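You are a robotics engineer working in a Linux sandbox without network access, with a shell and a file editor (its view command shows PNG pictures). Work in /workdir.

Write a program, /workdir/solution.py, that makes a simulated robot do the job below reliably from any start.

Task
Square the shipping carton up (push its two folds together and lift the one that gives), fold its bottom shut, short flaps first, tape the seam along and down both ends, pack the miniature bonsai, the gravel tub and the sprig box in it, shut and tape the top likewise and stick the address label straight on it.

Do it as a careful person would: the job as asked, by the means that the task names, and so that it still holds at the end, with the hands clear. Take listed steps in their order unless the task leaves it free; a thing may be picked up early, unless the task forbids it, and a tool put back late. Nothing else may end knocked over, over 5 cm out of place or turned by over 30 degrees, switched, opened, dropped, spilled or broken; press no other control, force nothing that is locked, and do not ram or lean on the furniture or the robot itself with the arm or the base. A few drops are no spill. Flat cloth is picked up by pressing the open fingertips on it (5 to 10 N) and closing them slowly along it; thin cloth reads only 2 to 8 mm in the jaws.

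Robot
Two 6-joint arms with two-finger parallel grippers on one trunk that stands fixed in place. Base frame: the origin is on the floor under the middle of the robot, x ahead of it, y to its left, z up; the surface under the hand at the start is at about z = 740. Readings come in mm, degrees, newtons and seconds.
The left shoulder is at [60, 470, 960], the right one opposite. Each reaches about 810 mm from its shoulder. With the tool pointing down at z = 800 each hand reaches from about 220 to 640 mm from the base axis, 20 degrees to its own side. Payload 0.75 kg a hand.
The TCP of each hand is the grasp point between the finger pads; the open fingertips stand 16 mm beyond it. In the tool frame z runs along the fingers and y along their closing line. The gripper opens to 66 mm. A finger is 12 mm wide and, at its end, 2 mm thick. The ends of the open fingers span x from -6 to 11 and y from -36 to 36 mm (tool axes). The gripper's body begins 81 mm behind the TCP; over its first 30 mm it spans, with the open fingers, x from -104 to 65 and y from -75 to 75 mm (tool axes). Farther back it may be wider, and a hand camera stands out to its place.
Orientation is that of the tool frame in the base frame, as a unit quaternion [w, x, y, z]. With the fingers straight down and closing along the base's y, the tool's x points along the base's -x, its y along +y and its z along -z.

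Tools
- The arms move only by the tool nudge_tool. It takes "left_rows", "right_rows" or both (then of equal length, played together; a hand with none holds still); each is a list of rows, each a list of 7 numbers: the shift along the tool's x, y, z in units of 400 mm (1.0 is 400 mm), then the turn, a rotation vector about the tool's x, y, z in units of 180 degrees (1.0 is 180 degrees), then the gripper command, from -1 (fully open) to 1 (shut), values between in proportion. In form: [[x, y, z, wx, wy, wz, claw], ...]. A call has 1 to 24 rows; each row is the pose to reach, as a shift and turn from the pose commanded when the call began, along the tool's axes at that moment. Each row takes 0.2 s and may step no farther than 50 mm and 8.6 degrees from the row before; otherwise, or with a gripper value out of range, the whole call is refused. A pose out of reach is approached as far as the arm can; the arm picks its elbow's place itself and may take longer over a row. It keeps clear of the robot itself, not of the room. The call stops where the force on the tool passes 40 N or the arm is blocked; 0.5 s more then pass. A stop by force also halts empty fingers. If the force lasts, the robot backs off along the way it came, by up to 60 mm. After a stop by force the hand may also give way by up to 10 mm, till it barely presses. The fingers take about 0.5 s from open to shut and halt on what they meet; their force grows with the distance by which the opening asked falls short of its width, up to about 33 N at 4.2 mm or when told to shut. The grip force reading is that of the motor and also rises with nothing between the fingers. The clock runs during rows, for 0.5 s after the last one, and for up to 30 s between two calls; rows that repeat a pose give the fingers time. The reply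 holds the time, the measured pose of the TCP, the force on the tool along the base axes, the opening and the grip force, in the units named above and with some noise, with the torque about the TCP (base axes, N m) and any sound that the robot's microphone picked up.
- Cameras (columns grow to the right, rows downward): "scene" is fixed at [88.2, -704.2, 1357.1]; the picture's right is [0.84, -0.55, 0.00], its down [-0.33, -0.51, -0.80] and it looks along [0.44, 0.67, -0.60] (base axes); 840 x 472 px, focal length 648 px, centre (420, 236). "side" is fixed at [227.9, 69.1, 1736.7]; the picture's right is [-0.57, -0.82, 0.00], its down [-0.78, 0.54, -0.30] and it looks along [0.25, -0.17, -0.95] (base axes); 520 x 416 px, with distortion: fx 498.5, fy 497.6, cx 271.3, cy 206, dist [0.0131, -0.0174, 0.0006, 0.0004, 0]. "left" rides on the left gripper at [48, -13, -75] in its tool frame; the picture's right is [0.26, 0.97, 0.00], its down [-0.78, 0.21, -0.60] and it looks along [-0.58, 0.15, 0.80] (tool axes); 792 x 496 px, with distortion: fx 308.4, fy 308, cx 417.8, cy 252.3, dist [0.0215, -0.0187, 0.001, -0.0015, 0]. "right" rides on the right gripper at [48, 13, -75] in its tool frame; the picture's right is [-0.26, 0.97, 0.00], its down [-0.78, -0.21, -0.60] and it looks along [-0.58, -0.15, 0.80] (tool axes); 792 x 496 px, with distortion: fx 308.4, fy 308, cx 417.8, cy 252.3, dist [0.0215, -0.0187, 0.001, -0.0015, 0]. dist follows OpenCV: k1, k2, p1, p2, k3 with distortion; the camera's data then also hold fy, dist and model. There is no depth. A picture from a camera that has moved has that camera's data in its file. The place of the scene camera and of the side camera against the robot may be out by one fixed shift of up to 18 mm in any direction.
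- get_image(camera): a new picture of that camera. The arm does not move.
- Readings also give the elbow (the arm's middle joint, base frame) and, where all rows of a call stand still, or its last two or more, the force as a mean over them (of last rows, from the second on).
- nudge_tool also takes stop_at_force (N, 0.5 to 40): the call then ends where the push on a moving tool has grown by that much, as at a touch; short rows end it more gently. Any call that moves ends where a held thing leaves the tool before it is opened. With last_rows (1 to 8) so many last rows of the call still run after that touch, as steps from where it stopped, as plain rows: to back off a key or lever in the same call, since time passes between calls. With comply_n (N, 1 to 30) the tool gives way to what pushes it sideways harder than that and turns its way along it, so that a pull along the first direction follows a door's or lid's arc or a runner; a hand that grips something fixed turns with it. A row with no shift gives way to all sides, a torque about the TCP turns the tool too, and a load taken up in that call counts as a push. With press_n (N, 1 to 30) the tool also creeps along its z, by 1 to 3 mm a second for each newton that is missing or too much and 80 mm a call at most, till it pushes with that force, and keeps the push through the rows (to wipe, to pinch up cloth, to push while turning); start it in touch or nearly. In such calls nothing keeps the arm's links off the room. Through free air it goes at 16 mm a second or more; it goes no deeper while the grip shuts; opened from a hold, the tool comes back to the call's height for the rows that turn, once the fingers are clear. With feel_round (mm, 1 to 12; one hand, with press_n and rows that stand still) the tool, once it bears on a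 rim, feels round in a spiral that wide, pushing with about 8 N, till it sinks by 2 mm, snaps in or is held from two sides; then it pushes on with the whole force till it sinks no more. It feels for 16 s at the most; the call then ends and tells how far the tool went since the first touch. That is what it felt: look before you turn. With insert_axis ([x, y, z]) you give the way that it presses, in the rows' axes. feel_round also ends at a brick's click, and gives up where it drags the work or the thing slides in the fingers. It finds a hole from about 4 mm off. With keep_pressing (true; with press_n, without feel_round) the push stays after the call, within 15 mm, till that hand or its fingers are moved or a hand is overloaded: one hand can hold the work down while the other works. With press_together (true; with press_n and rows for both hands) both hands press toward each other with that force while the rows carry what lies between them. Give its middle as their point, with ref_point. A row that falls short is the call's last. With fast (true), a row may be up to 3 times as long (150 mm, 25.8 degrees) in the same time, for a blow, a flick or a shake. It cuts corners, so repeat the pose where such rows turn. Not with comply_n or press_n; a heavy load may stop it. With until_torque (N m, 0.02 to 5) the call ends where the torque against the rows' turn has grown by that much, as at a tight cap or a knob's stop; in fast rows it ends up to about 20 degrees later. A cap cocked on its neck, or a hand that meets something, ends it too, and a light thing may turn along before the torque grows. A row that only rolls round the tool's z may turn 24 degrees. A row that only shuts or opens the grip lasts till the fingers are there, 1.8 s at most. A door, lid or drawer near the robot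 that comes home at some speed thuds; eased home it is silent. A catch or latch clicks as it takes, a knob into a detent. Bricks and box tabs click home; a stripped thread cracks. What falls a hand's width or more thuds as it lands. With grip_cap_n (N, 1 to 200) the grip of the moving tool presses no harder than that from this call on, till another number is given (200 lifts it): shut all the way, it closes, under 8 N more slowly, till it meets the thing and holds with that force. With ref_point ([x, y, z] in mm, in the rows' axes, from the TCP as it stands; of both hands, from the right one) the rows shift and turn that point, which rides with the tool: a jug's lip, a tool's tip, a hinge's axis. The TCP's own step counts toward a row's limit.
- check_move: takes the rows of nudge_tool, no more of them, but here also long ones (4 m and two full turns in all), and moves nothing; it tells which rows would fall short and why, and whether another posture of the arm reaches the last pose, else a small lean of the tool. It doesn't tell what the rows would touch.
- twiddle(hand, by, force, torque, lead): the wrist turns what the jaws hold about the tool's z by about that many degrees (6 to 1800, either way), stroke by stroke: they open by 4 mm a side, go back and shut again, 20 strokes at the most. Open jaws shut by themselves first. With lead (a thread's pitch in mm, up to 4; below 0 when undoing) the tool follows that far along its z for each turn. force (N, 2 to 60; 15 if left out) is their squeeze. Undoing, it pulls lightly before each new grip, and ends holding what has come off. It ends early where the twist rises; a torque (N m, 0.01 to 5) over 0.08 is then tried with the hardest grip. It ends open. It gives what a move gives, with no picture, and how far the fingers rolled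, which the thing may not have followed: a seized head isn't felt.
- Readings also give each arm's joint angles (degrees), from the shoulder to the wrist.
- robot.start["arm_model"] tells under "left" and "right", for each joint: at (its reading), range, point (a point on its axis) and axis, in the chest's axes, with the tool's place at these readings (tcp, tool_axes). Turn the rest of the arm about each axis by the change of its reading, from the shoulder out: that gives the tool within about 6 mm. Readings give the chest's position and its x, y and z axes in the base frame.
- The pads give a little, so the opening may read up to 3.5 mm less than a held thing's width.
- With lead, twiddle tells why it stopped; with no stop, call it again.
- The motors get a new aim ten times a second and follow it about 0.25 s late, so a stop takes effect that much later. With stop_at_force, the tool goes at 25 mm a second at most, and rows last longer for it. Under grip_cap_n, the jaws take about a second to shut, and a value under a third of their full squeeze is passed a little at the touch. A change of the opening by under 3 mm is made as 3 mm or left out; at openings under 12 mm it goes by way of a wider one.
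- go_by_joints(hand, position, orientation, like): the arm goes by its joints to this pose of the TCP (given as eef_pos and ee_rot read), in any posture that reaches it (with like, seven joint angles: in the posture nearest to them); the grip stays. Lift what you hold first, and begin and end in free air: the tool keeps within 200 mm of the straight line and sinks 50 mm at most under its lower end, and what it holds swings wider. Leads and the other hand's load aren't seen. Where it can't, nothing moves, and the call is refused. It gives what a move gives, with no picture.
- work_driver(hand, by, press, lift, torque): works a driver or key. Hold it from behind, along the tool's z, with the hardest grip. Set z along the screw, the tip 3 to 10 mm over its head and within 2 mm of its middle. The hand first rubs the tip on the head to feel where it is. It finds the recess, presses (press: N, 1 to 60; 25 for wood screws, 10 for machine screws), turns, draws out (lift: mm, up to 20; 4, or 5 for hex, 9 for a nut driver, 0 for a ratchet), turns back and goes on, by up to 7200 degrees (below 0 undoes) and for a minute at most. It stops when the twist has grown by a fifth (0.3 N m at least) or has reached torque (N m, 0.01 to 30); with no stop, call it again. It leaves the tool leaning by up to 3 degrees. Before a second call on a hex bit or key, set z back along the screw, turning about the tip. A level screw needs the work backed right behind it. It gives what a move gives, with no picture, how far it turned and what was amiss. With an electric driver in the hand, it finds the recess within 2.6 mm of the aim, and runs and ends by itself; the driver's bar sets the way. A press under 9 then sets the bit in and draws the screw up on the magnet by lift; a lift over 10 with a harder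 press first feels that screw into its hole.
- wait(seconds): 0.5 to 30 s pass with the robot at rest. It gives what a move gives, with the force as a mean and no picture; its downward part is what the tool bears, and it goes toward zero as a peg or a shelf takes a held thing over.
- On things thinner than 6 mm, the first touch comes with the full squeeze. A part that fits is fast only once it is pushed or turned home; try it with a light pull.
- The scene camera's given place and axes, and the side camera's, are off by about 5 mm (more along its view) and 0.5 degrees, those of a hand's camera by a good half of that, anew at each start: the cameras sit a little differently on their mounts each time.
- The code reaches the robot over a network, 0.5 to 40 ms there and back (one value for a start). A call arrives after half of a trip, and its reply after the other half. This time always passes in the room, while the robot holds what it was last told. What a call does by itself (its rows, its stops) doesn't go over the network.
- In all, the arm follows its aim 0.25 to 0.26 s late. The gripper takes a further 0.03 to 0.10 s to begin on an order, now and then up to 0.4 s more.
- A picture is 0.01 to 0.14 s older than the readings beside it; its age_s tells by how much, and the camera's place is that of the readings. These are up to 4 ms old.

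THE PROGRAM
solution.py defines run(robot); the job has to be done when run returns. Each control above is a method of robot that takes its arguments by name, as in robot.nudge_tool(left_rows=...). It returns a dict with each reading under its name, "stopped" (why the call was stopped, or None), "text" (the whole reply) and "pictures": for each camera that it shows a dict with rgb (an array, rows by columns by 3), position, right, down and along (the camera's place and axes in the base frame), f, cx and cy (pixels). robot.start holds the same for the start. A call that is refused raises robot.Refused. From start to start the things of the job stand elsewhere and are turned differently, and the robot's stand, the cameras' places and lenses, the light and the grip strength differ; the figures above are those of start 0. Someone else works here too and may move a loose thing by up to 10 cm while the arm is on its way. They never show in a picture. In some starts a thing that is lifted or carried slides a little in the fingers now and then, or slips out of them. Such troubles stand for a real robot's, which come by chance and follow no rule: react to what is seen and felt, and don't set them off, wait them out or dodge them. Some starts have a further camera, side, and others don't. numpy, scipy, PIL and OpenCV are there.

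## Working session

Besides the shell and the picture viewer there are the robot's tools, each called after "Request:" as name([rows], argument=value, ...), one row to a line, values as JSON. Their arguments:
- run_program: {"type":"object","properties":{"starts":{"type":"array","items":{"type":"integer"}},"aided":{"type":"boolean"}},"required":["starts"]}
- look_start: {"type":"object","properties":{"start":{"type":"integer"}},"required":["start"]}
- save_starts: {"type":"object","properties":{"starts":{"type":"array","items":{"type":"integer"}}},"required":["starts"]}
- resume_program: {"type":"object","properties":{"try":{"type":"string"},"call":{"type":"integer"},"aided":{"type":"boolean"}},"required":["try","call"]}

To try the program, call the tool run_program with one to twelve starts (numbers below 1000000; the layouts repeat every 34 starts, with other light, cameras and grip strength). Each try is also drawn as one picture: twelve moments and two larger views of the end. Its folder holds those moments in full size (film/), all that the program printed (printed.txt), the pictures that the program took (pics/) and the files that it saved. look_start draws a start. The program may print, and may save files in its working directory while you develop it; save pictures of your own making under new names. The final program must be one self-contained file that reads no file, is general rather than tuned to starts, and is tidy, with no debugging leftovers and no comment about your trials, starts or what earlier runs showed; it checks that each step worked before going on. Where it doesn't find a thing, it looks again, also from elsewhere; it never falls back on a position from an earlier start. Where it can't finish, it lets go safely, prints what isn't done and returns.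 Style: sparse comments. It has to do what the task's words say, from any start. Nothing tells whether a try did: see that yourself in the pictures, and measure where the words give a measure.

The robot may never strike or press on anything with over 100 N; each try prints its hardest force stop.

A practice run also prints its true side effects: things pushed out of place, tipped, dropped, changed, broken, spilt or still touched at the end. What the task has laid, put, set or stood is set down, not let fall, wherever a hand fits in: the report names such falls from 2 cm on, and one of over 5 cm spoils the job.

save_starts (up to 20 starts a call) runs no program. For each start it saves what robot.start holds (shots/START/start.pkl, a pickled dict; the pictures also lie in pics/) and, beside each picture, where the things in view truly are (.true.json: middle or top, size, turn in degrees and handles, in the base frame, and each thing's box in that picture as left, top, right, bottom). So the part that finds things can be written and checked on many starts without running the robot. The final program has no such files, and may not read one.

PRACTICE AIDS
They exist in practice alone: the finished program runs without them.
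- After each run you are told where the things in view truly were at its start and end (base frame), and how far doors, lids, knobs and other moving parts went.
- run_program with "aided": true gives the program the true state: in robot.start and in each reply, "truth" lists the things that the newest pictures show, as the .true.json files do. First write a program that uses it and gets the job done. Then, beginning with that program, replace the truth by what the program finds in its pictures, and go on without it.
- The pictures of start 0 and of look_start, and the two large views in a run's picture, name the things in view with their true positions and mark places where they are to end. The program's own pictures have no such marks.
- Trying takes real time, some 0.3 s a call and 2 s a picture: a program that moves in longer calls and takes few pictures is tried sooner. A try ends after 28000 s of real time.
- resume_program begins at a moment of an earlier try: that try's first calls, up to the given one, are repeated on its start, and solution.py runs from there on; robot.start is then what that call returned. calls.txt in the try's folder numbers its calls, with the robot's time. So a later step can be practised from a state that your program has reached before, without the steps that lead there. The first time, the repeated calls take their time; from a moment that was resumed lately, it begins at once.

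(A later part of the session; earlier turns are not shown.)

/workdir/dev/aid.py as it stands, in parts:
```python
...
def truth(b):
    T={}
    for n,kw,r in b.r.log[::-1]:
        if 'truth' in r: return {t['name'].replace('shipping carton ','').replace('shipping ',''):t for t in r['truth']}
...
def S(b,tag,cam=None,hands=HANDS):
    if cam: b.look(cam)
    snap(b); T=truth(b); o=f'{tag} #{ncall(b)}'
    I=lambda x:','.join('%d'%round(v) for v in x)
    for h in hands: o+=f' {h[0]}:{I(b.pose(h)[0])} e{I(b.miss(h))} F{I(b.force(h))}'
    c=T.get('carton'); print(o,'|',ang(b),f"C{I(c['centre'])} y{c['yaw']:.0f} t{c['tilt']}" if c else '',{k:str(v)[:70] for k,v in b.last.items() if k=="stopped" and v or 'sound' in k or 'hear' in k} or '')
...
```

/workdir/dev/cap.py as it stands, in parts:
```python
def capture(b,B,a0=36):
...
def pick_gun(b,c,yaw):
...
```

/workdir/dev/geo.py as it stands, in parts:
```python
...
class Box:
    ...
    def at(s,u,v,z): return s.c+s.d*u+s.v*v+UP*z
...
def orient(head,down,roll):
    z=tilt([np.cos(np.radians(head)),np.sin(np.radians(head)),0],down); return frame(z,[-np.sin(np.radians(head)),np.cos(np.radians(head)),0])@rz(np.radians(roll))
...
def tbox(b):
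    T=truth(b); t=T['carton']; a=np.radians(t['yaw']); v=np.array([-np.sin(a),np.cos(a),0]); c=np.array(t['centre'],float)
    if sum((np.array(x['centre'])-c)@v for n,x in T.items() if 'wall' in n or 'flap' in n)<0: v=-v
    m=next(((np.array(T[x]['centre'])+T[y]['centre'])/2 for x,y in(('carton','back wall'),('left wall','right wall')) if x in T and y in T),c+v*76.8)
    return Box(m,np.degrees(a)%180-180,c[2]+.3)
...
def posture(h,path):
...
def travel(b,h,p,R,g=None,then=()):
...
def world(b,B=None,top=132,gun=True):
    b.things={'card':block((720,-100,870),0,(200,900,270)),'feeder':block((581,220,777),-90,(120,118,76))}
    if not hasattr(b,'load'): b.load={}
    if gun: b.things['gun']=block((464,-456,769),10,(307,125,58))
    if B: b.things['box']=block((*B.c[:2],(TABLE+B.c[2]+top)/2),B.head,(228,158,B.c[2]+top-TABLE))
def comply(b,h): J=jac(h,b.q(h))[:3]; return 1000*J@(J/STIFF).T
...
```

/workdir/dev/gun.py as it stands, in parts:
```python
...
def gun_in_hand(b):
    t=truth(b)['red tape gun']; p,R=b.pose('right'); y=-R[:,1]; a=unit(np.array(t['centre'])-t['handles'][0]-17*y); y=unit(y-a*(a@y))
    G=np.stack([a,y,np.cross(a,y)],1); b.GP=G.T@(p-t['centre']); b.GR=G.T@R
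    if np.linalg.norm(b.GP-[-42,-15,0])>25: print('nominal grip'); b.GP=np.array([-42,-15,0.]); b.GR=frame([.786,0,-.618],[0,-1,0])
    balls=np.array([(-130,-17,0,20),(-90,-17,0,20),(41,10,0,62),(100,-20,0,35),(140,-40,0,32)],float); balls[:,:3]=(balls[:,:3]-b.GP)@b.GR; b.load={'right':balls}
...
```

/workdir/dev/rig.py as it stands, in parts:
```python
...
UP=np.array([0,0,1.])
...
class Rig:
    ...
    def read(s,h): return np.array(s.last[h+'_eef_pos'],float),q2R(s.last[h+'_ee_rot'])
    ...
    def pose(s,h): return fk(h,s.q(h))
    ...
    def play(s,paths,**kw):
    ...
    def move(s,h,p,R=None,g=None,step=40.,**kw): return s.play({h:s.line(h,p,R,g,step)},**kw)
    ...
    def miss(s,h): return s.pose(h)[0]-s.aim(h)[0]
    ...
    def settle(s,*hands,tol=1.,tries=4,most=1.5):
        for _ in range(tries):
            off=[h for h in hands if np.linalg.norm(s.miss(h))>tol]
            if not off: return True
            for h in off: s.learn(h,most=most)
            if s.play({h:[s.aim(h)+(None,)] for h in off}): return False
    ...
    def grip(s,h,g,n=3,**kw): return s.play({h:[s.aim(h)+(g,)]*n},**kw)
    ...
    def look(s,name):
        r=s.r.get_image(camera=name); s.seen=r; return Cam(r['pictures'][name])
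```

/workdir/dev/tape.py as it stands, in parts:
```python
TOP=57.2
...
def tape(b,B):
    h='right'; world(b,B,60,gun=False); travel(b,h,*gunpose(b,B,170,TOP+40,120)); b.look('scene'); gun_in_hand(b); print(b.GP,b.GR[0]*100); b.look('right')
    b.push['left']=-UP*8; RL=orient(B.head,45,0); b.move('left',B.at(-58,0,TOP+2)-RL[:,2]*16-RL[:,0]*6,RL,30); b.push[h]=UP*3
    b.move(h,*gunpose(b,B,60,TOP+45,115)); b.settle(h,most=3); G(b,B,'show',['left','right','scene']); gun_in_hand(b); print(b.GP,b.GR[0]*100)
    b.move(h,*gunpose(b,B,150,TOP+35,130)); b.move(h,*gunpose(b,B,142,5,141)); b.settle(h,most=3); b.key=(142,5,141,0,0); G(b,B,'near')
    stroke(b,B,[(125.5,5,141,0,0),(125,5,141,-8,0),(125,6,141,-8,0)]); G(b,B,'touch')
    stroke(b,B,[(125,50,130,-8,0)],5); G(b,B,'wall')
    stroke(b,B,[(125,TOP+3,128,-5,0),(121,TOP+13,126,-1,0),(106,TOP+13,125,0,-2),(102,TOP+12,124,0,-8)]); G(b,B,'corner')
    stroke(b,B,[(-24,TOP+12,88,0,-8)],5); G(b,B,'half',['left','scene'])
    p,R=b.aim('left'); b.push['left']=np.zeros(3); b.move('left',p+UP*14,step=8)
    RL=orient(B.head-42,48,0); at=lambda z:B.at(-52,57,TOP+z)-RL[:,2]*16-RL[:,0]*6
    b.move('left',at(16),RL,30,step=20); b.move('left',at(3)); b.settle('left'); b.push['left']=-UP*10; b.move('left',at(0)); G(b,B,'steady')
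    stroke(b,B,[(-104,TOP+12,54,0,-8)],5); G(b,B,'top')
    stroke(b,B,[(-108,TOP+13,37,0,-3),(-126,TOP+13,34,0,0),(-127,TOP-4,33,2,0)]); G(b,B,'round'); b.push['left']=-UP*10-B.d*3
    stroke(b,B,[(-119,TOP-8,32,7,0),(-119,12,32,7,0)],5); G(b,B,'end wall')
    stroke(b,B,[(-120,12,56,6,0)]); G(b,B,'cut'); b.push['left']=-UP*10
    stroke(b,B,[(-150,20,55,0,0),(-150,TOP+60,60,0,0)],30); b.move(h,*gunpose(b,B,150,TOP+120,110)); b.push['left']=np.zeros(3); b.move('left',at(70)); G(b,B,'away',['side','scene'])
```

```bash
cd /workdir && ls runs/071_start7/pics | head -30; cat mo; cat dev/x_cap.py | head -30
```

```text
707_side.json
707_side.png
708_scene.json
708_scene.png
718_left.json
718_left.png
720_scene.json
720_scene.png
722_scene.json
722_scene.png
724_scene.json
724_scene.png
736_right.json
736_right.png
739_scene.json
739_scene.png
740_right.json
740_right.png
743_scene.json
743_scene.png
744_right.json
744_right.png
747_left.json
747_left.png
748_right.json
748_right.png
749_scene.json
749_scene.png
753_scene.json
753_scene.png
#!/usr/bin/env python3
# mo PATTERN[,PATTERN] [cols] [tilewidth] [crop x0,y0,x1,y1 | -] [slice a:b:c] [run offset or name]
import sys,glob,cv2,numpy as np,os
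a=sys.argv[1:]+[None]*6; cv2.imwrite("/workdir/tmp/m.png",np.zeros((8,8,3),np.uint8))
runs=sorted(glob.glob('/workdir/runs/*'))
d=runs[-1] if not a[5] else (runs[-int(a[5])] if a[5].isdigit() else '/workdir/runs/'+a[5])
fs=sorted(set(f for p in a[0].split(',') for f in (glob.glob(f'{d}/film/*.png') if p=='film' else glob.glob(f'{d}/{p[1:]}*.*g') if p[0]=='@' else glob.glob(f'{d}/pics/*{p}*.png'))))
if a[4] and a[4]!='-': fs=fs[slice(*[int(x) if x else None for x in a[4].split(':')])]
cols=int(a[1] or 4); W=int(a[2] or 400); o=[]
for f in fs:
    im=cv2.imread(f)
    if a[3] and a[3]!='-': x0,y0,x1,y1=map(int,a[3].split(',')); im=im[y0:y1,x0:x1]
    im=cv2.resize(im,(W,int(W*im.shape[0]/im.shape[1])),interpolation=cv2.INTER_AREA if W<im.shape[1] else cv2.INTER_CUBIC)
    cv2.putText(im,os.path.basename(f)[:-4],(2,12),0,.42,(0,0,0),3); cv2.putText(im,os.path.basename(f)[:-4],(2,12),0,.42,(0,255,255),1); o.append(im)
H=max(i.shape[0] for i in o); o=[np.pad(i,((0,H-i.shape[0]),(0,0),(0,0))) for i in o]
while len(o)%cols and len(o)>cols: o.append(o[0]*0)
im=np.vstack([np.hstack(o[i:i+cols]) for i in range(0,len(o),cols)]); cv2.imwrite('/workdir/tmp/m.png',im); print(d,len(fs),im.shape)
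def capture(b,B,a0=36):
    h='left'
    def hold(a,dz=0):
        al=np.radians(a); g=np.clip(2*(76.8-70*np.sin(al)+1.75*np.cos(al)),14,66); R=orient(B.head,np.interp(a,[55,90],[17,23]),0)
        z=55.7+min(76.3,(76.8-g/2)/np.sin(al))*np.cos(al)+1.75
        return B.at(-50,0,z+dz)-R[:,2]*16-R[:,0]*6,R,g
    world(b,B,118); path=[hold(a) for a in range(a0,91,6)]; print(posture(h,path))
    travel(b,h,*hold(a0,35),path); b.move(h,*hold(a0,4)); b.settle(h); S(b,'over','left',[h])
    for a1,a2,F in((a0,50,4),(50,68,9),(68,90,13)):
        b.push[h]=-UP*F; b.play({h:[hold(a) for a in np.linspace(a1,a2,7)[1:]]}); S(b,f'a{a2}','scene',[h])
def pick_gun(b,c,yaw):
    h='right'; G0=rz(np.radians(yaw)); p=np.array(c)+G0@[-42,-17,2]; o=[]
    for be in range(50,86,7):
        for ro in(-12,-6,0,6,12):
            R=G0@rx(np.radians(ro))@frame([np.cos(np.radians(be)),0,-np.sin(np.radians(be))],[0,-1,0])
            m,q=posture(h,[(p+UP*z,R) for z in(0,60,160)]); o.append((min(m,10)-abs(ro)*.3-(be-50)*.1,be,ro,R))
    _,be,ro,R=max(o,key=lambda x:x[0]); print(be,ro); b.home=(p,R)
    travel(b,h,p+UP*80,R,50,[(p,R),(p+UP*160,R)]); b.move(h,p+UP*35); b.settle(h); b.move(h,p,step=12); b.settle(h); b.grip(h,0,5); S(b,'grip','right',[h])
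    b.push[h]=UP*3; b.move(h,p+UP*80,step=15); b.move(h,p+UP*160,step=15); S(b,'gun','scene',[h]); b.look('right'); print(truth(b).get('red tape gun'),b.last['right_opening'])
def main(b):
    b.look('scene'); B=tbox(b); capture(b,B); b.look('side'); world(b,B,60); pick_gun(b,(464,-456,769),10); gun_in_hand(b); print(b.GP,b.GR*100); S(b,'end')
```

```bash
cd /workdir && ./mo 718_left,720_scene,722_scene,724_scene 2 700
```

```text
/workdir/runs/071_start7 4 (876, 1400, 3)
```

View /workdir/tmp/m.png

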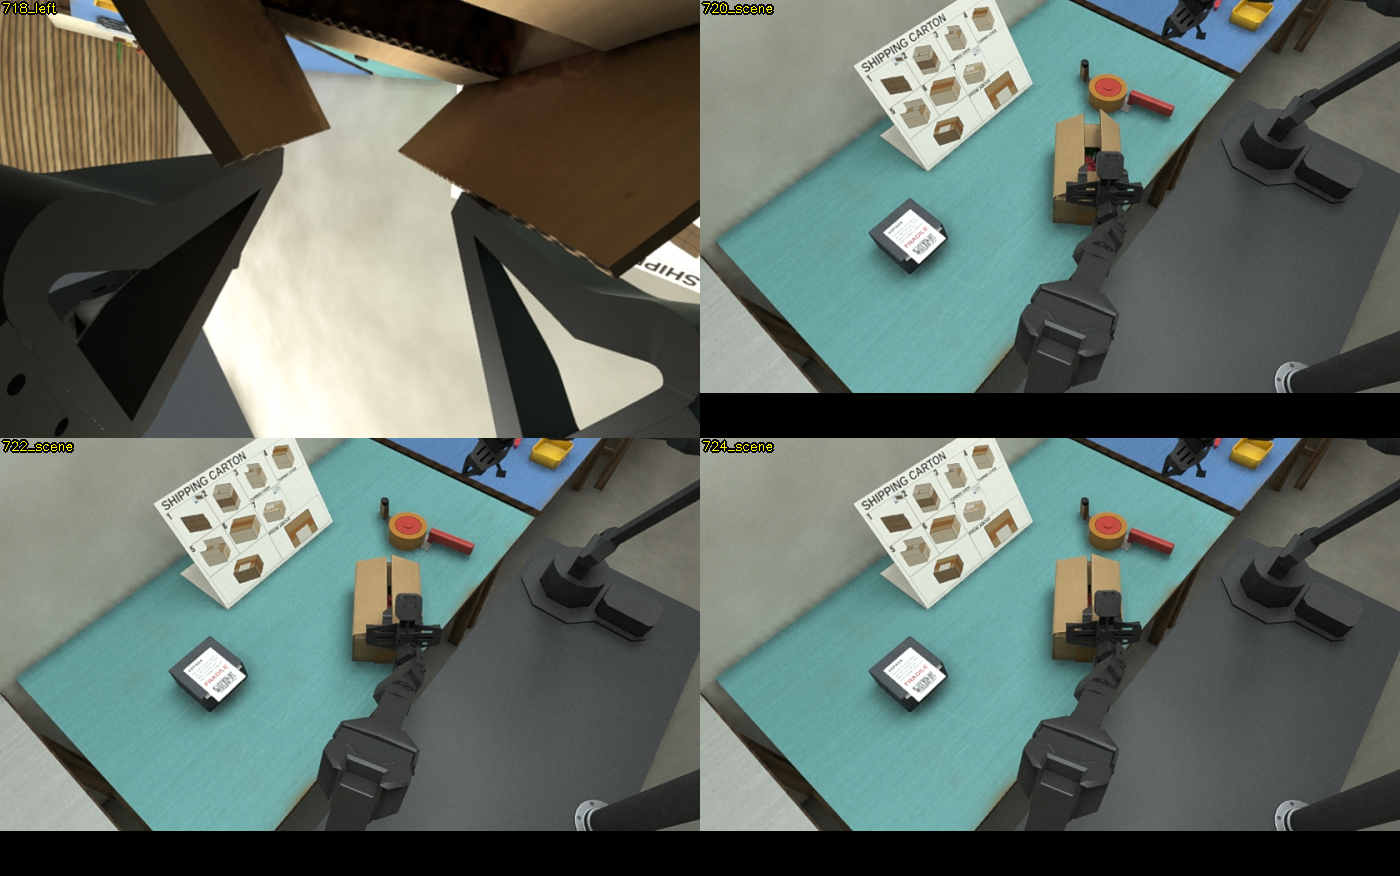

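```bash
cd /workdir && python3 - <<'E'
s=open('dev/cap.py').read()
i=s.index('def pick_gun')
new='''def capture(b,B):
    h='left'; R=orient(B.head,15,0)
    def hold(z,g): return B.at(-107.5,0,55.7+z)+R[:,2]*42-R[:,0]*23.2,R,g
    def centre(): b.push[h]=b.push[h]-B.v*.7*(b.miss(h)@B.v)/(B.v@comply(b,h)@B.v)
    world(b,B,125); path=[hold(z,0) for z in(60,30,0)]; print(posture(h,path))
    travel(b,h,*hold(100,66),path); b.move(h,*hold(75,66)); b.settle(h); S(b,'over','left',[h])
    b.move(h,*hold(53,66),step=8); b.play({h:[hold(52,g) for g in(56,46,36,26,18,18)]}); S(b,'shut','scene',[h]); centre()
    for z0,z1,g,F in((52,38,0,7),(38,20,0,12),(20,0,0,15)):
        b.push[h][2]=-F; b.play({h:[hold(z,g) for z in np.linspace(z0,z1,5)[1:]]}); S(b,f'z{z1}','scene',[h]); centre()
    for t,g in((19,24),(45,30)):
        R=orient(B.head,t,0); b.move(h,B.at(-55,0,58)-R[:,2]*16-R[:,0]*6,R,g); S(b,f't{t}','scene',[h]); centre()
'''
open('dev/cap.py','w').write(new+s[i:])
s=open('dev/tape.py').read()
s=s.replace("b.push['left']=-UP*8; RL=orient(B.head,45,0); b.move('left',B.at(-58,0,TOP+2)-RL[:,2]*16-RL[:,0]*6,RL,30); b.push[h]=UP*3","b.push[h]=UP*3")
open('dev/tape.py','w').write(s)
E
cat dev/x_t.py; cat > dev/x_t.py <<'E'
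def main(b):
    b.look('scene'); B=tbox(b); print(B.c,B.head); capture(b,B)
    if min(t['now'] for n,t in truth(b).items() if 'top flap' in n)<86: return
    B=tbox(b); print(B.c,B.head); world(b,B,60); pick_gun(b,(469,-460,769),9); gun_in_hand(b); tape(b,B)
E
cat mk; ./mk dev/gun.py+dev/cap.py+dev/tape.py+dev/x_t.py 070 631; cat tmp/out.txt | tail -5
```

```text
def main(b):
    b.look('scene'); B=tbox(b); print(B.c,B.head); capture(b,B); world(b,B,60); pick_gun(b,(469,-460,769),9); gun_in_hand(b); tape(b,B)
#!/usr/bin/env python3
import sys,glob,pickle,base64,subprocess,os
os.chdir('/workdir'); f,*a=sys.argv[1:]; st=''; off=base=0
if len(a)>1:
    d=glob.glob(f'runs/{a[0]}*')[0]; off=int(a[1]); L=pickle.load(open(d+'/log.pkl','rb'))
    base=len([l for l in open(d+'/calls.txt') if l.strip()])-len([l for l in L if l[0] not in('note','start')])
    try: st=base64.b64encode(pickle.load(open(d+'/state.pkl','rb'))[1][off]).decode()
    except Exception as e: print('no snapshot',repr(e)[:50])
open('solution.py','w').write(f'STATE={st!r}; OFFSET={off}; BASE={base}\n'+''.join(open(x).read() for x in['dev/base.py','dev/rig.py','dev/aid.py','dev/geo.py']+f.split('+')))
o=subprocess.run(['python3','dev/dry.py']+a,capture_output=True,text=True); t=o.stderr.split('\n')
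print('\n'.join([l for l in t if 'near trunk' in l][:2]+[l for l in t if l and 'near trunk' not in l][-6:]+[o.stdout.strip()]))
dry ok, calls 27
z38 #650 l:327,-115,873 e-4,6,-29 F1,-4,-3 | kb90.0 kt39.1 fb90.0 ft32.4 lb89.7 lt85.9 lw89.8 rb89.7 rt86.0 C428,-119,797 y-50 t90 
z20 #652 l:324,-111,838 e-6,10,-46 F1,-4,-3 | kb90.0 kt39.1 fb90.0 ft32.4 lb89.7 lt85.9 lw89.8 rb89.7 rt86.0 C428,-119,797 y-50 t90 
z0 #654 l:321,-106,806 e-10,15,-58 F1,-4,-3 | kb90.0 kt39.1 fb90.0 ft32.4 lb89.7 lt85.9 lw89.8 rb89.7 rt86.0 C428,-119,797 y-50 t90 
t19 #656 l:313,-105,823 e-13,10,-43 F1,-4,-3 | kb90.0 kt39.1 fb90.0 ft32.4 lb89.7 lt85.9 lw89.8 rb89.7 rt86.0 C428,-119,797 y-50 t90 
t45 #658 l:327,-101,817 e-3,20,-54 F1,-4,-3 | kb90.0 kt39.1 fb90.0 ft32.4 lb89.7 lt85.9 lw89.8 rb89.7 rt86.0 C428,-119,797 y-50 t90 
```

Request:
resume_program(try="070_start7", call=631, aided=true)

```text
start 7: the program ran to its end; ended at 803 s after 24 calls; force stops 1, the hardest at 40 N; side effects: post carton back top is still touched; picture: runs/072_start7/film.png
truly, at the start (base frame, mm): shipping carton middle [450.0, -55.0, 742.0], turned -90.0 degrees; miniature bonsai middle [456.0, 315.0, 783.0], turned -162.0 degrees; shipping carton inside top [400.0, -55.0, 818.0], turned -90.0 degrees; gravel tub middle [312.0, 283.0, 771.0], turned 174.0 degrees; sprig box middle [315.0, 152.0, 757.0], turned -12.0 degrees; address label middle [555.0, 220.0, 815.0], turned -90.0 degrees; shipping carton front bottom flap middle [356.0, -55.0, 742.0], turned to 0.0 degrees (shut 90.0, open 0.0); shipping carton left bottom flap middle [360.0, -20.0, 748.0], turned to 0.0 degrees (shut 90.0, open 0.0); shipping carton back bottom flap middle [356.0, -205.0, 751.0], turned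 to 0.0 degrees (shut 90.0, open 0.0); shipping carton left wall middle [450.0, -20.0, 748.0], turned to 2.0 degrees (shut 90.0, open 0.0); shipping carton back wall middle [450.0, -205.0, 751.0], turned to 178.0 degrees (shut 90.0, open 0.0); label feeder middle [581.0, 220.0, 777.0], turned -90.0 degrees; shipping carton left top flap middle [540.0, -20.0, 748.0], turned to 0.0 degrees (shut 90.0, open 0.0); shipping carton front top flap middle [544.0, -55.0, 742.0], turned to 0.0 degrees (shut 90.0, open 0.0); shipping carton back top flap middle [544.0, -205.0, 751.0], turned to 0.0 degrees (shut 90.0, open 0.0); red tape gun middle [464.0, -456.0, 769.0], turned 10.0 degrees
truly, at the end (base frame, mm): shipping carton middle [432.0, -119.0, 797.0], turned -52.0 degrees; miniature bonsai middle [381.0, -174.0, 788.0], turned -163.0 degrees; gravel tub middle [415.0, -219.0, 778.0], turned -152.0 degrees; sprig box middle [335.0, -121.0, 765.0], turned 126.0 degrees; address label middle [555.0, 220.0, 815.0], turned -90.0 degrees; shipping carton left top flap middle [326.0, -109.0, 850.0], turned to 88.3 degrees (shut 90.0, open 0.0); shipping carton back top flap middle [339.0, -192.0, 867.0], turned to 69.1 degrees (shut 90.0, open 0.0); shipping carton front top flap middle [415.0, -133.0, 884.0], turned to 35.4 degrees (shut 90.0, open 0.0); shipping carton left wall middle [303.0, -79.0, 797.0], turned to 89.8 degrees (shut 90.0, open 0.0); shipping carton back wall middle [311.0, -214.0, 797.0], turned to 90.2 degrees (shut 90.0, open 0.0); shipping carton right top flap middle [417.0, -225.0, 850.0], turned to 88.4 degrees (shut 90.0, open 0.0); shipping carton left bottom flap middle [326.0, -109.0, 745.0], turned to 89.7 degrees (shut 90.0, open 0.0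); shipping carton back bottom flap middle [341.0, -191.0, 742.0], turned to 90.0 degrees (shut 90.0, open 0.0); shipping carton right wall middle [440.0, -255.0, 797.0], turned to 89.8 degrees (shut 90.0, open 0.0); red tape gun middle [469.0, -460.0, 769.0], turned 9.0 degrees; label feeder middle [581.0, 220.0, 777.0], turned -90.0 degrees
truly, parts that move: shipping carton front bottom flap turns from 90 (shut) to 0 (open) degrees: 0 at the start, 0 to 0 on the way, 0 at the end; shipping carton left bottom flap turns from 90 (shut) to 0 (open) degrees: 0 at the start, 0 to 89.7 on the way, 89.7 at the end; shipping carton back bottom flap turns from 90 (shut) to 0 (open) degrees: 0 at the start, 0 to 90 on the way, 90 at the end; shipping carton left wall turns from 90 (shut) to 0 (open) degrees: 2 at the start, 2 to 89.8 on the way, 89.8 at the end; shipping carton back wall turns from 90 (shut) to 0 (open) degrees: 178 at the start, 90.2 to 178 on the way, 90.2 at the end; shipping carton left top flap turns from 90 (shut) to 0 (open) degrees: 0 at the start, 0 to 89 on the way, 88.3 at the end; shipping carton front top flap turns from 90 (shut) to 0 (open) degrees: 0 at the start, 0 to 49.7 on the way, 35.4 at the end; shipping carton back top flap turns from 90 (shut) to 0 (open) degrees: 0 at the start, 0 to 79 on the way, 69.1 at the end
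```

```bash
cd /workdir && ./last
```

```text
/workdir/runs/072_start7
[ 369.5 -168.   797.3] -50.0
(np.float64(19.955732302592356), array([  71.7,   37.6,   90.3, -134.2,   30. ,  144.2]))
over #642 l:331,-121,939 e1,0,0 F0,-1,2 | kb90.0 kt39.1 ft32.4 lb89.7 lt85.9 lw89.8 rb89.7 rt86.0 rw89.8 C428,-119,797 y-50 t90 
shut #645 l:327,-124,921 e-4,-3,4 F0,-1,2 | kb90.0 kt45.7 ft46.6 lb89.7 lt86.8 lw89.8 rt86.7 rw89.8 C429,-118,797 y-50 t90 
z38 #647 l:333,-115,890 e3,6,-12 F-2,2,11 | kb90.0 kt71.5 ft41.9 lb89.7 lt88.5 lw89.8 rt88.5 rw89.8 C429,-118,797 y-50 t90 
z20 #649 l:328,-120,882 e-2,1,-2 F-6,10,25 | kb90.0 kt78.6 ft49.7 lb89.7 lt88.9 lw89.8 rt89.0 rw89.8 C429,-118,797 y-50 t90 
  ! stopped in row 4 (left hand): the force on the tool passed its limit at 40 N (the readings are from after the stop); the commanded pose is now the measured one
z0 #651 l:329,-122,882 e0,0,0 F1,-1,1 | kb90.0 kt79.0 ft38.3 lb89.7 lt89.0 lw89.8 rt89.0 rw89.8 C430,-120,797 y-51 t90 {'stopped': 'stopped in row 4 (left hand): the force on the tool passed its limit a'}
t19 #653 l:326,-122,889 e0,-6,23 F1,-6,0 | kb90.0 kt70.5 ft37.3 lb89.7 lt88.4 lw89.8 rt88.5 rw89.8 C432,-119,797 y-52 t90 
t45 #655 l:330,-126,894 e0,-5,24 F-3,5,3 | kb90.0 kt69.1 ft35.4 lb89.7 lt88.3 lw89.8 rt88.4 rw89.8 C432,-119,797 y-52 t90 
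```

```bash
cd /workdir && python3 - <<'E'
s=open('dev/cap.py').read()
i=s.index('def pick_gun')
new='''def capture(b,B):
    h='left'; R=orient(B.head,15,0)
    def hold(z,g): return B.at(-100,0,55.7+z)+R[:,2]*48-R[:,0]*25,R,g
    def height(): p,A=b.pose(h); return (p-A[:,2]*48+A[:,0]*25-B.c)[2]-55.7
    world(b,B,125); path=[hold(z,0) for z in(60,30,0)]; print(posture(h,path))
    travel(b,h,*hold(100,66),path); b.move(h,*hold(75,66)); b.settle(h); S(b,'over','left',[h])
    b.move(h,*hold(53,66),step=8); b.play({h:[hold(51,g) for g in(56,46,36,26,20,20)]}); S(b,'shut','scene',[h]); F=0
    for k in range(14):
        z=height(); F=np.clip(F+b.miss(h)[2]/comply(b,h)[2,2],0,22); print('%.1f %.1f'%(z,F))
        if z<5: break
        b.push[h]=-UP*F
        if z<43 and b.gap[h]: b.grip(h,0,2)
        b.play({h:[hold(z-d*(7 if b.gap[h] else 12),b.gap[h]) for d in(.5,1)]}); S(b,'z','scene',[h])
    for t,g in((19,24),(45,30)):
        R=orient(B.head,t,0); b.move(h,B.at(-55,0,58)-R[:,2]*16-R[:,0]*6,R,g); S(b,f't{t}','scene',[h])
'''
open('dev/cap.py','w').write(new+s[i:])
E
./mk dev/gun.py+dev/cap.py+dev/tape.py+dev/x_t.py 070 631
```

```text
dry ok, calls 32
```

Request:
resume_program(try="070_start7", call=631, aided=true)

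```text
start 7: the program ran to its end; ended at 920 s after 180 calls; force stops 0; side effects: post gun is still touched; picture: runs/073_start7/film.png
truly, at the start (base frame, mm): shipping carton middle [450.0, -55.0, 742.0], turned -90.0 degrees; miniature bonsai middle [456.0, 315.0, 783.0], turned -162.0 degrees; shipping carton inside top [400.0, -55.0, 818.0], turned -90.0 degrees; gravel tub middle [312.0, 283.0, 771.0], turned 174.0 degrees; sprig box middle [315.0, 152.0, 757.0], turned -12.0 degrees; address label middle [555.0, 220.0, 815.0], turned -90.0 degrees; shipping carton front bottom flap middle [356.0, -55.0, 742.0], turned to 0.0 degrees (shut 90.0, open 0.0); shipping carton left bottom flap middle [360.0, -20.0, 748.0], turned to 0.0 degrees (shut 90.0, open 0.0); shipping carton back bottom flap middle [356.0, -205.0, 751.0], turned to 0.0 degrees (shut 90.0, open 0.0); shipping carton left wall middle [450.0, -20.0, 748.0], turned to 2.0 degrees (shut 90.0, open 0.0); shipping carton back wall middle [450.0, -205.0, 751.0], turned to 178.0 degrees (shut 90.0, open 0.0); label feeder middle [581.0, 220.0, 777.0], turned -90.0 degrees; shipping carton left top flap middle [540.0, -20.0, 748.0], turned to 0.0 degrees (shut 90.0, open 0.0); shipping carton front top flap middle [544.0, -55.0, 742.0], turned to 0.0 degrees (shut 90.0, open 0.0); shipping carton back top flap middle [544.0, -205.0, 751.0], turned to 0.0 degrees (shut 90.0, open 0.0); red tape gun middle [464.0, -456.0, 769.0], turned 10.0 degrees
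truly, at the end (base frame, mm): shipping carton middle [425.0, -112.0, 797.0], turned -49.0 degrees; address label middle [555.0, 220.0, 815.0], turned -90.0 degrees; red tape gun middle [523.0, -359.0, 1088.0], turned 126.0 degrees; shipping carton front top flap middle [397.0, -137.0, 853.0], turned to 90.3 degrees (shut 90.0, open 0.0); shipping carton left top flap middle [319.0, -106.0, 849.0], turned to 90.0 degrees (shut 90.0, open 0.0); shipping carton back top flap middle [338.0, -187.0, 853.0], turned to 90.2 degrees (shut 90.0, open 0.0); shipping carton left wall middle [294.0, -77.0, 797.0], turned to 89.8 degrees (shut 90.0, open 0.0); shipping carton right top flap middle [416.0, -218.0, 849.0], turned to 90.0 degrees (shut 90.0, open 0.0); shipping carton back wall middle [309.0, -212.0, 797.0], turned to 90.2 degrees (shut 90.0, open 0.0); shipping carton right wall middle [441.0, -247.0, 797.0], turned to 89.8 degrees (shut 90.0, open 0.0); label feeder middle [581.0, 220.0, 777.0], turned -90.0 degrees; leaflet middle [809.0, -150.0, 873.0], turned -90.0 degrees
truly, parts that move: shipping carton front bottom flap turns from 90 (shut) to 0 (open) degrees: 0 at the start, 0 to 90 on the way, 90 at the end; shipping carton left bottom flap turns from 90 (shut) to 0 (open) degrees: 0 at the start, 0 to 89.7 on the way, 89.7 at the end; shipping carton back bottom flap turns from 90 (shut) to 0 (open) degrees: 0 at the start, 0 to 90 on the way, 90 at the end; shipping carton left wall turns from 90 (shut) to 0 (open) degrees: 2 at the start, 2 to 89.8 on the way, 89.8 at the end; shipping carton back wall turns from 90 (shut) to 0 (open) degrees: 178 at the start, 90.2 to 178 on the way, 90.2 at the end; shipping carton left top flap turns from 90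 (shut) to 0 (open) degrees: 0 at the start, 0 to 90.1 on the way, 90 at the end; shipping carton front top flap turns from 90 (shut) to 0 (open) degrees: 0 at the start, 0 to 90.3 on the way, 90.3 at the end; shipping carton back top flap turns from 90 (shut) to 0 (open) degrees: 0 at the start, 0 to 90.3 on the way, 90.2 at the end
```

```bash
cd /workdir && ./last
```

```text
/workdir/runs/073_start7
[ 369.5 -168.   797.3] -50.0
(np.float64(18.265515420533617), array([  71.1,   39.6,   86.5, -132.7,   28.3,  142. ]))
over #642 l:340,-131,940 e0,0,0 F1,0,2 | kb90.0 kt39.1 ft32.4 lb89.7 lt85.9 lw89.8 rb89.7 rt86.0 rw89.8 C428,-119,797 y-50 t90 
shut #645 l:335,-134,918 e-4,-2,2 F-1,-1,2 | kb90.0 kt49.1 ft49.7 lb89.7 lt87.0 lw89.8 rt87.0 rw89.8 C427,-118,797 y-50 t90 
53.3 0.5
z #647 l:336,-134,919 e-3,-2,8 F-3,2,7 | kb90.0 kt49.0 ft49.1 lb89.7 lt87.0 lw89.8 rt87.0 rw89.8 C427,-118,797 y-50 t90 
53.8 2.4
z #649 l:336,-134,918 e-3,-2,7 F-1,1,10 | kb90.0 kt49.7 ft49.7 lb89.7 lt87.0 lw89.8 rt87.0 rw89.8 C427,-118,797 y-50 t90 
53.0 4.0
z #651 l:336,-133,912 e-3,-1,1 F-2,3,10 | kb90.0 kt53.9 ft55.5 lb89.7 lt87.5 lw89.8 rt87.4 rw89.8 C427,-118,797 y-50 t90 
47.1 4.2
z #653 l:339,-132,907 e0,0,2 F-4,7,10 | kb90.0 kt58.8 ft58.8 lb89.7 lt87.7 lw89.8 rt87.7 rw89.8 C427,-118,797 y-50 t90 
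41.7 4.6
z #656 l:337,-132,892 e-2,0,-2 F-1,1,9 | kb90.0 kt71.6 ft72.0 lb89.7 lt88.6 lw89.8 rt88.6 rw89.8 C427,-118,797 y-50 t90 
27.9 4.2
z #658 l:338,-131,878 e-1,0,-2 F-2,4,9 | kb90.0 kt82.2 ft82.4 lb89.7 lt89.2 lw89.8 rt89.2 rw89.8 C427,-118,797 y-50 t90 
14.0 3.6
z #660 l:339,-132,869 e0,0,3 F-4,9,13 | kb90.0 kt90.0 ft89.9 lb89.7 lt89.7 lw89.8 rt89.7 rw89.8 C427,-118,797 y-50 t90 
4.6 4.2
t19 #662 l:323,-117,871 e-2,-1,5 F2,-3,4 | kb90.0 kt88.5 ft88.4 lb89.7 lt89.6 lw89.8 rt89.6 rw89.8 C427,-118,797 y-50 t90 
t45 #664 l:330,-120,874 e1,1,3 F-2,4,8 | kb90.0 kt90.0 ft89.5 lb89.7 lt89.7 lw89.8 rt89.7 rw89.8 C427,-118,797 y-50 t90 
[ 368.5 -167.5  797.3] -50.0
50 6
grip #674 r:431,-483,770 e1,1,-1 F2,0,-1 | kb90.0 kt90.0 fb90.0 ft89.8 lb89.7 lt89.7 lw89.8 rb89.7 rt89.7 C427,-118,797 y-50 t90 
gun #677 r:430,-481,930 e0,3,-1 F1,0,-7 | kb90.0 kt90.0 fb90.0 ft89.9 lb89.7 lt89.7 lw89.8 rb89.7 rt89.7 C427,-118,797 y-50 t90 
{'name': 'red tape gun', 'centre': [469.0, -460.0, 928.0], 'size': [307.0, 125.0, 58.0], 'yaw': 10.0, 'tilt': 7, 'foot_top_z': [882.0, 974.0], 'handles': [[380.0, -493.0, 933.0]]} 21.8
[-45.5 -16.4  -5. ] [70.8 -1.5 70.6]
show #690 rol 59,0,103 (60,2,103) F -1,-3,-5 L -1,4,10 1,1,3 C427,-118,797 y-50 t90 90 90 90  
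[-44.9 -17.2  -4.8] [70.4 -1.1 71. ]
near #696 rol 142,0,5 (140,0,6) F 4,4,-5 L -2,4,9 1,1,3 C427,-118,797 y-50 t90 90 90 90  
    rip, snap, rip@122,5
touch #700 rol 122,-3,5 (124,-5,-2) F 13,3,-6 L -2,4,10 1,1,3 C427,-118,797 y-50 t90 90 90 90  ['heard: rip, snap, rip']
    snap, rip@116,15 rip@114,35
wall #710 rol 114,-6,50 (125,-6,34) F 10,4,-6 L -2,4,10 1,1,3 C427,-118,797 y-50 t90 90 90 90  
    rip@113,57 rip@118,62
corner #717 rol 118,-2,62 (117,0,61) F 8,3,2 L -1,3,10 1,1,3 C427,-118,797 y-50 t90 90 90 90  ['heard: rip']
    snap, rip@13,63 rip@3,64 rip@-10,64
half #745 rol -23,-2,65 (-34,-8,67) F 1,-4,6 L -1,2,8 1,0,3 C427,-118,797 y-50 t90 90 90 90  
steady #754 rol -23,-2,65 (-36,-10,67) F 1,-1,7 L 1,0,24 -1,0,3 C427,-118,797 y-50 t90 90 90 90  
    rip@-27,65 rip@-52,67 rip@-74,66 rip@-95,65
top #772 rol -101,0,64 (-94,-8,68) F 4,-4,5 L 0,0,23 -1,0,3 C427,-118,797 y-50 t90 90 90 90  
round #783 rol -125,-4,49 (-125,-8,48) F -1,0,-2 L 1,-2,22 -1,0,3 C427,-118,797 y-50 t90 90 90 90  
    rip@-120,46 rip@-112,27 snap, rip@-111,9
end wall #794 rol -112,-7,9 (-124,-2,-5) F -8,0,-2 L -1,-1,22 -1,0,3 C427,-118,797 y-50 t90 90 90 90  ['heard: snap, rip']
    snap@-108,6
cut #802 rol -112,-5,13 (-131,-1,4) F -8,2,-1 L 0,0,21 -1,0,3 C427,-118,797 y-50 t90 90 90 90  
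away #811 rol 152,-1,177 (146,-1,176) F -4,-3,-6 L -1,0,-5 -1,4,-8 C425,-112,797 y-49 t90 90 90  
```

```bash
cd /workdir; cat dev/x_tape2.py; ls runs/073_start7/ runs/073_start7/film; ls runs/073_start7/pics | grep png | tail -22
```

```text
def main(b):
    h='right'; b.look('scene'); B=tbox(b); B.c+=B.d*3; top=57.2
    p,R=b.aim('left'); b.push['left']=np.zeros(3); b.move('left',p+UP*14,step=8); S(b,'up','scene',['left'])
    RL=orient(B.head-42,48,0); at=lambda z:B.at(-52,57,top+z)-RL[:,2]*16-RL[:,0]*6
    print(posture('left',[(at(0),RL)])); b.move('left',at(16),RL,30,step=20); b.move('left',at(3)); b.settle('left'); b.push['left']=-UP*10; b.move('left',at(0)); S(b,'steady','scene',['left'])
    for u,psi in((-46,85),(-65,75),(-83,64),(-101,54)): roll(b,B,[(u,top-8,psi)],'top')
    roll(b,B,[(-104,top+5,37)],'lean'); roll(b,B,[(-122,top+4,36),(-121,top-8,36)],'round'); b.push['left']=-UP*10-B.d*3
    for z in(-9,-28,-47): roll(b,B,[(-102,top+z,36)],'wall')
    for psi in(44,50,56,62): roll(b,B,[(-106,top-47,psi)],f'cut{psi}')
    b.push['left']=-UP*10; roll(b,B,[(-150,top-40,55),(-150,top+60,60)],'off'); b.move(h,*gunpose(b,B,150,top+120,110)); G(b,B,'away',['side','scene'])
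    b.push['left']=np.zeros(3); b.move('left',at(60)); b.wait(3); G(b,B,'free',['left','side','scene'])
runs/073_start7/:
calls.txt
film
film.png
log.pkl
out.txt
pics
printed.txt
solution.py
state.pkl

runs/073_start7/film:
00_785s.png
01_797s.png
02_800s.png
03_803s.png
04_804s.png
05_823s.png
06_835s.png
07_849s.png
08_872s.png
09_892s.png
10_912s.png
11_920s.png
741_scene.png
751_right.png
754_scene.png
755_right.png
758_scene.png
759_right.png
765_left.png
766_right.png
767_scene.png
773_scene.png
777_scene.png
787_scene.png
794_scene.png
821_left.png
822_scene.png
831_scene.png
849_scene.png
860_scene.png
871_scene.png
879_scene.png
887_side.png
888_scene.png
```

View /workdir/runs/073_start7/film.png

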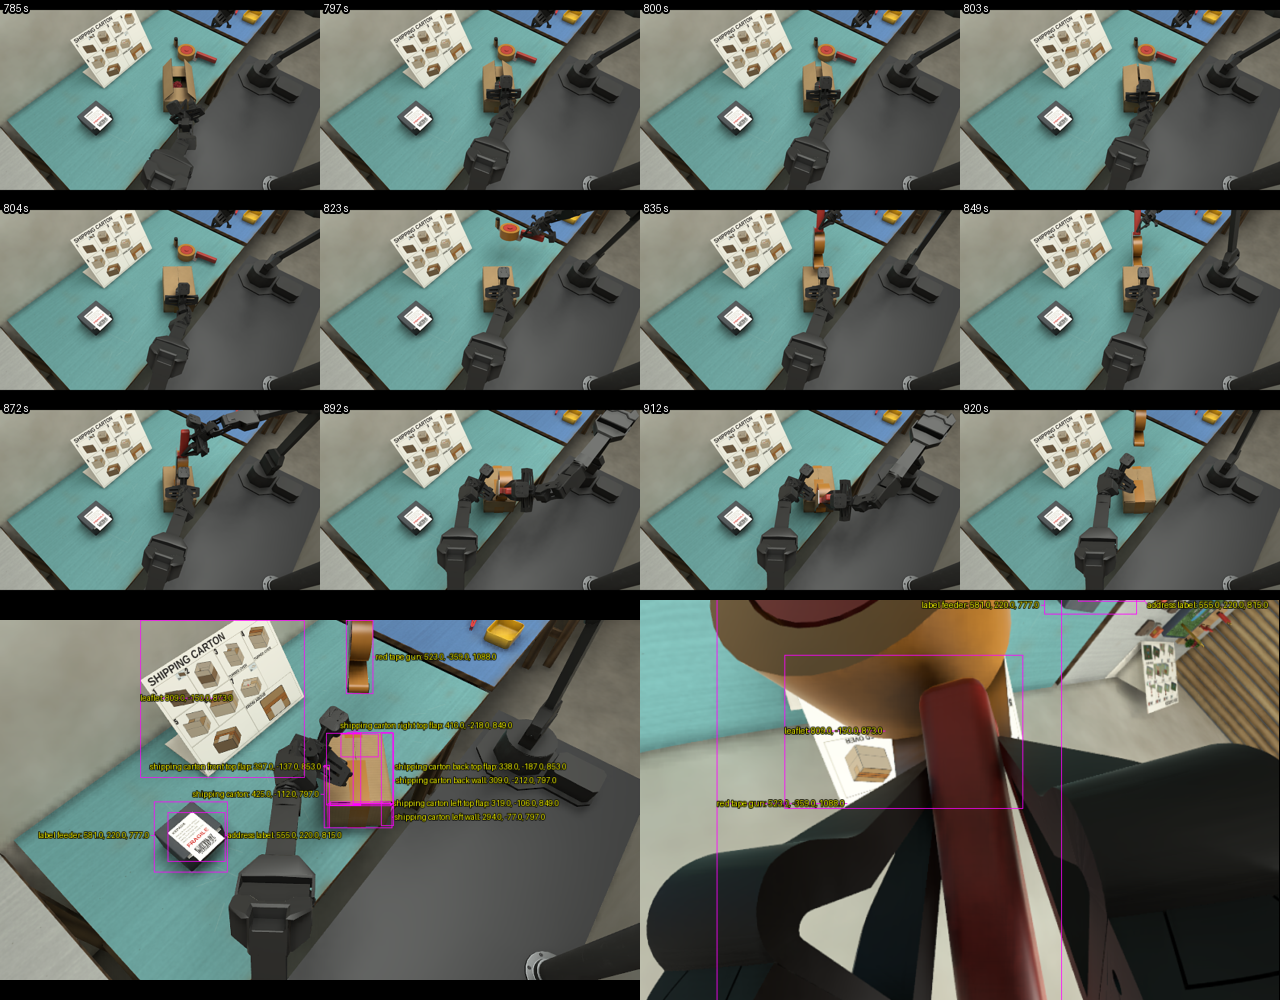

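```bash
cd /workdir && python3 - <<'E'
import cv2,numpy as np
d='runs/073_start7/pics/'
a=cv2.imread(d+'888_scene.png')[130:290,400:540]; b=cv2.imread(d+'887_side.png')[120:320,230:420]
c=cv2.imread(d+'765_left.png'); e=cv2.imread(d+'766_right.png')
R=lambda i,h:cv2.resize(i,(int(i.shape[1]*h/i.shape[0]),h),interpolation=cv2.INTER_CUBIC)
t=np.hstack([R(a,520),R(b,520)]); u=np.hstack([R(c,330),R(e,330)]); W=max(t.shape[1],u.shape[1])
cv2.imwrite('tmp/m.png',np.vstack([np.pad(x,((0,0),(0,W-x.shape[1]),(0,0))) for x in(t,u)]))
E
```

```text
(no output)
```

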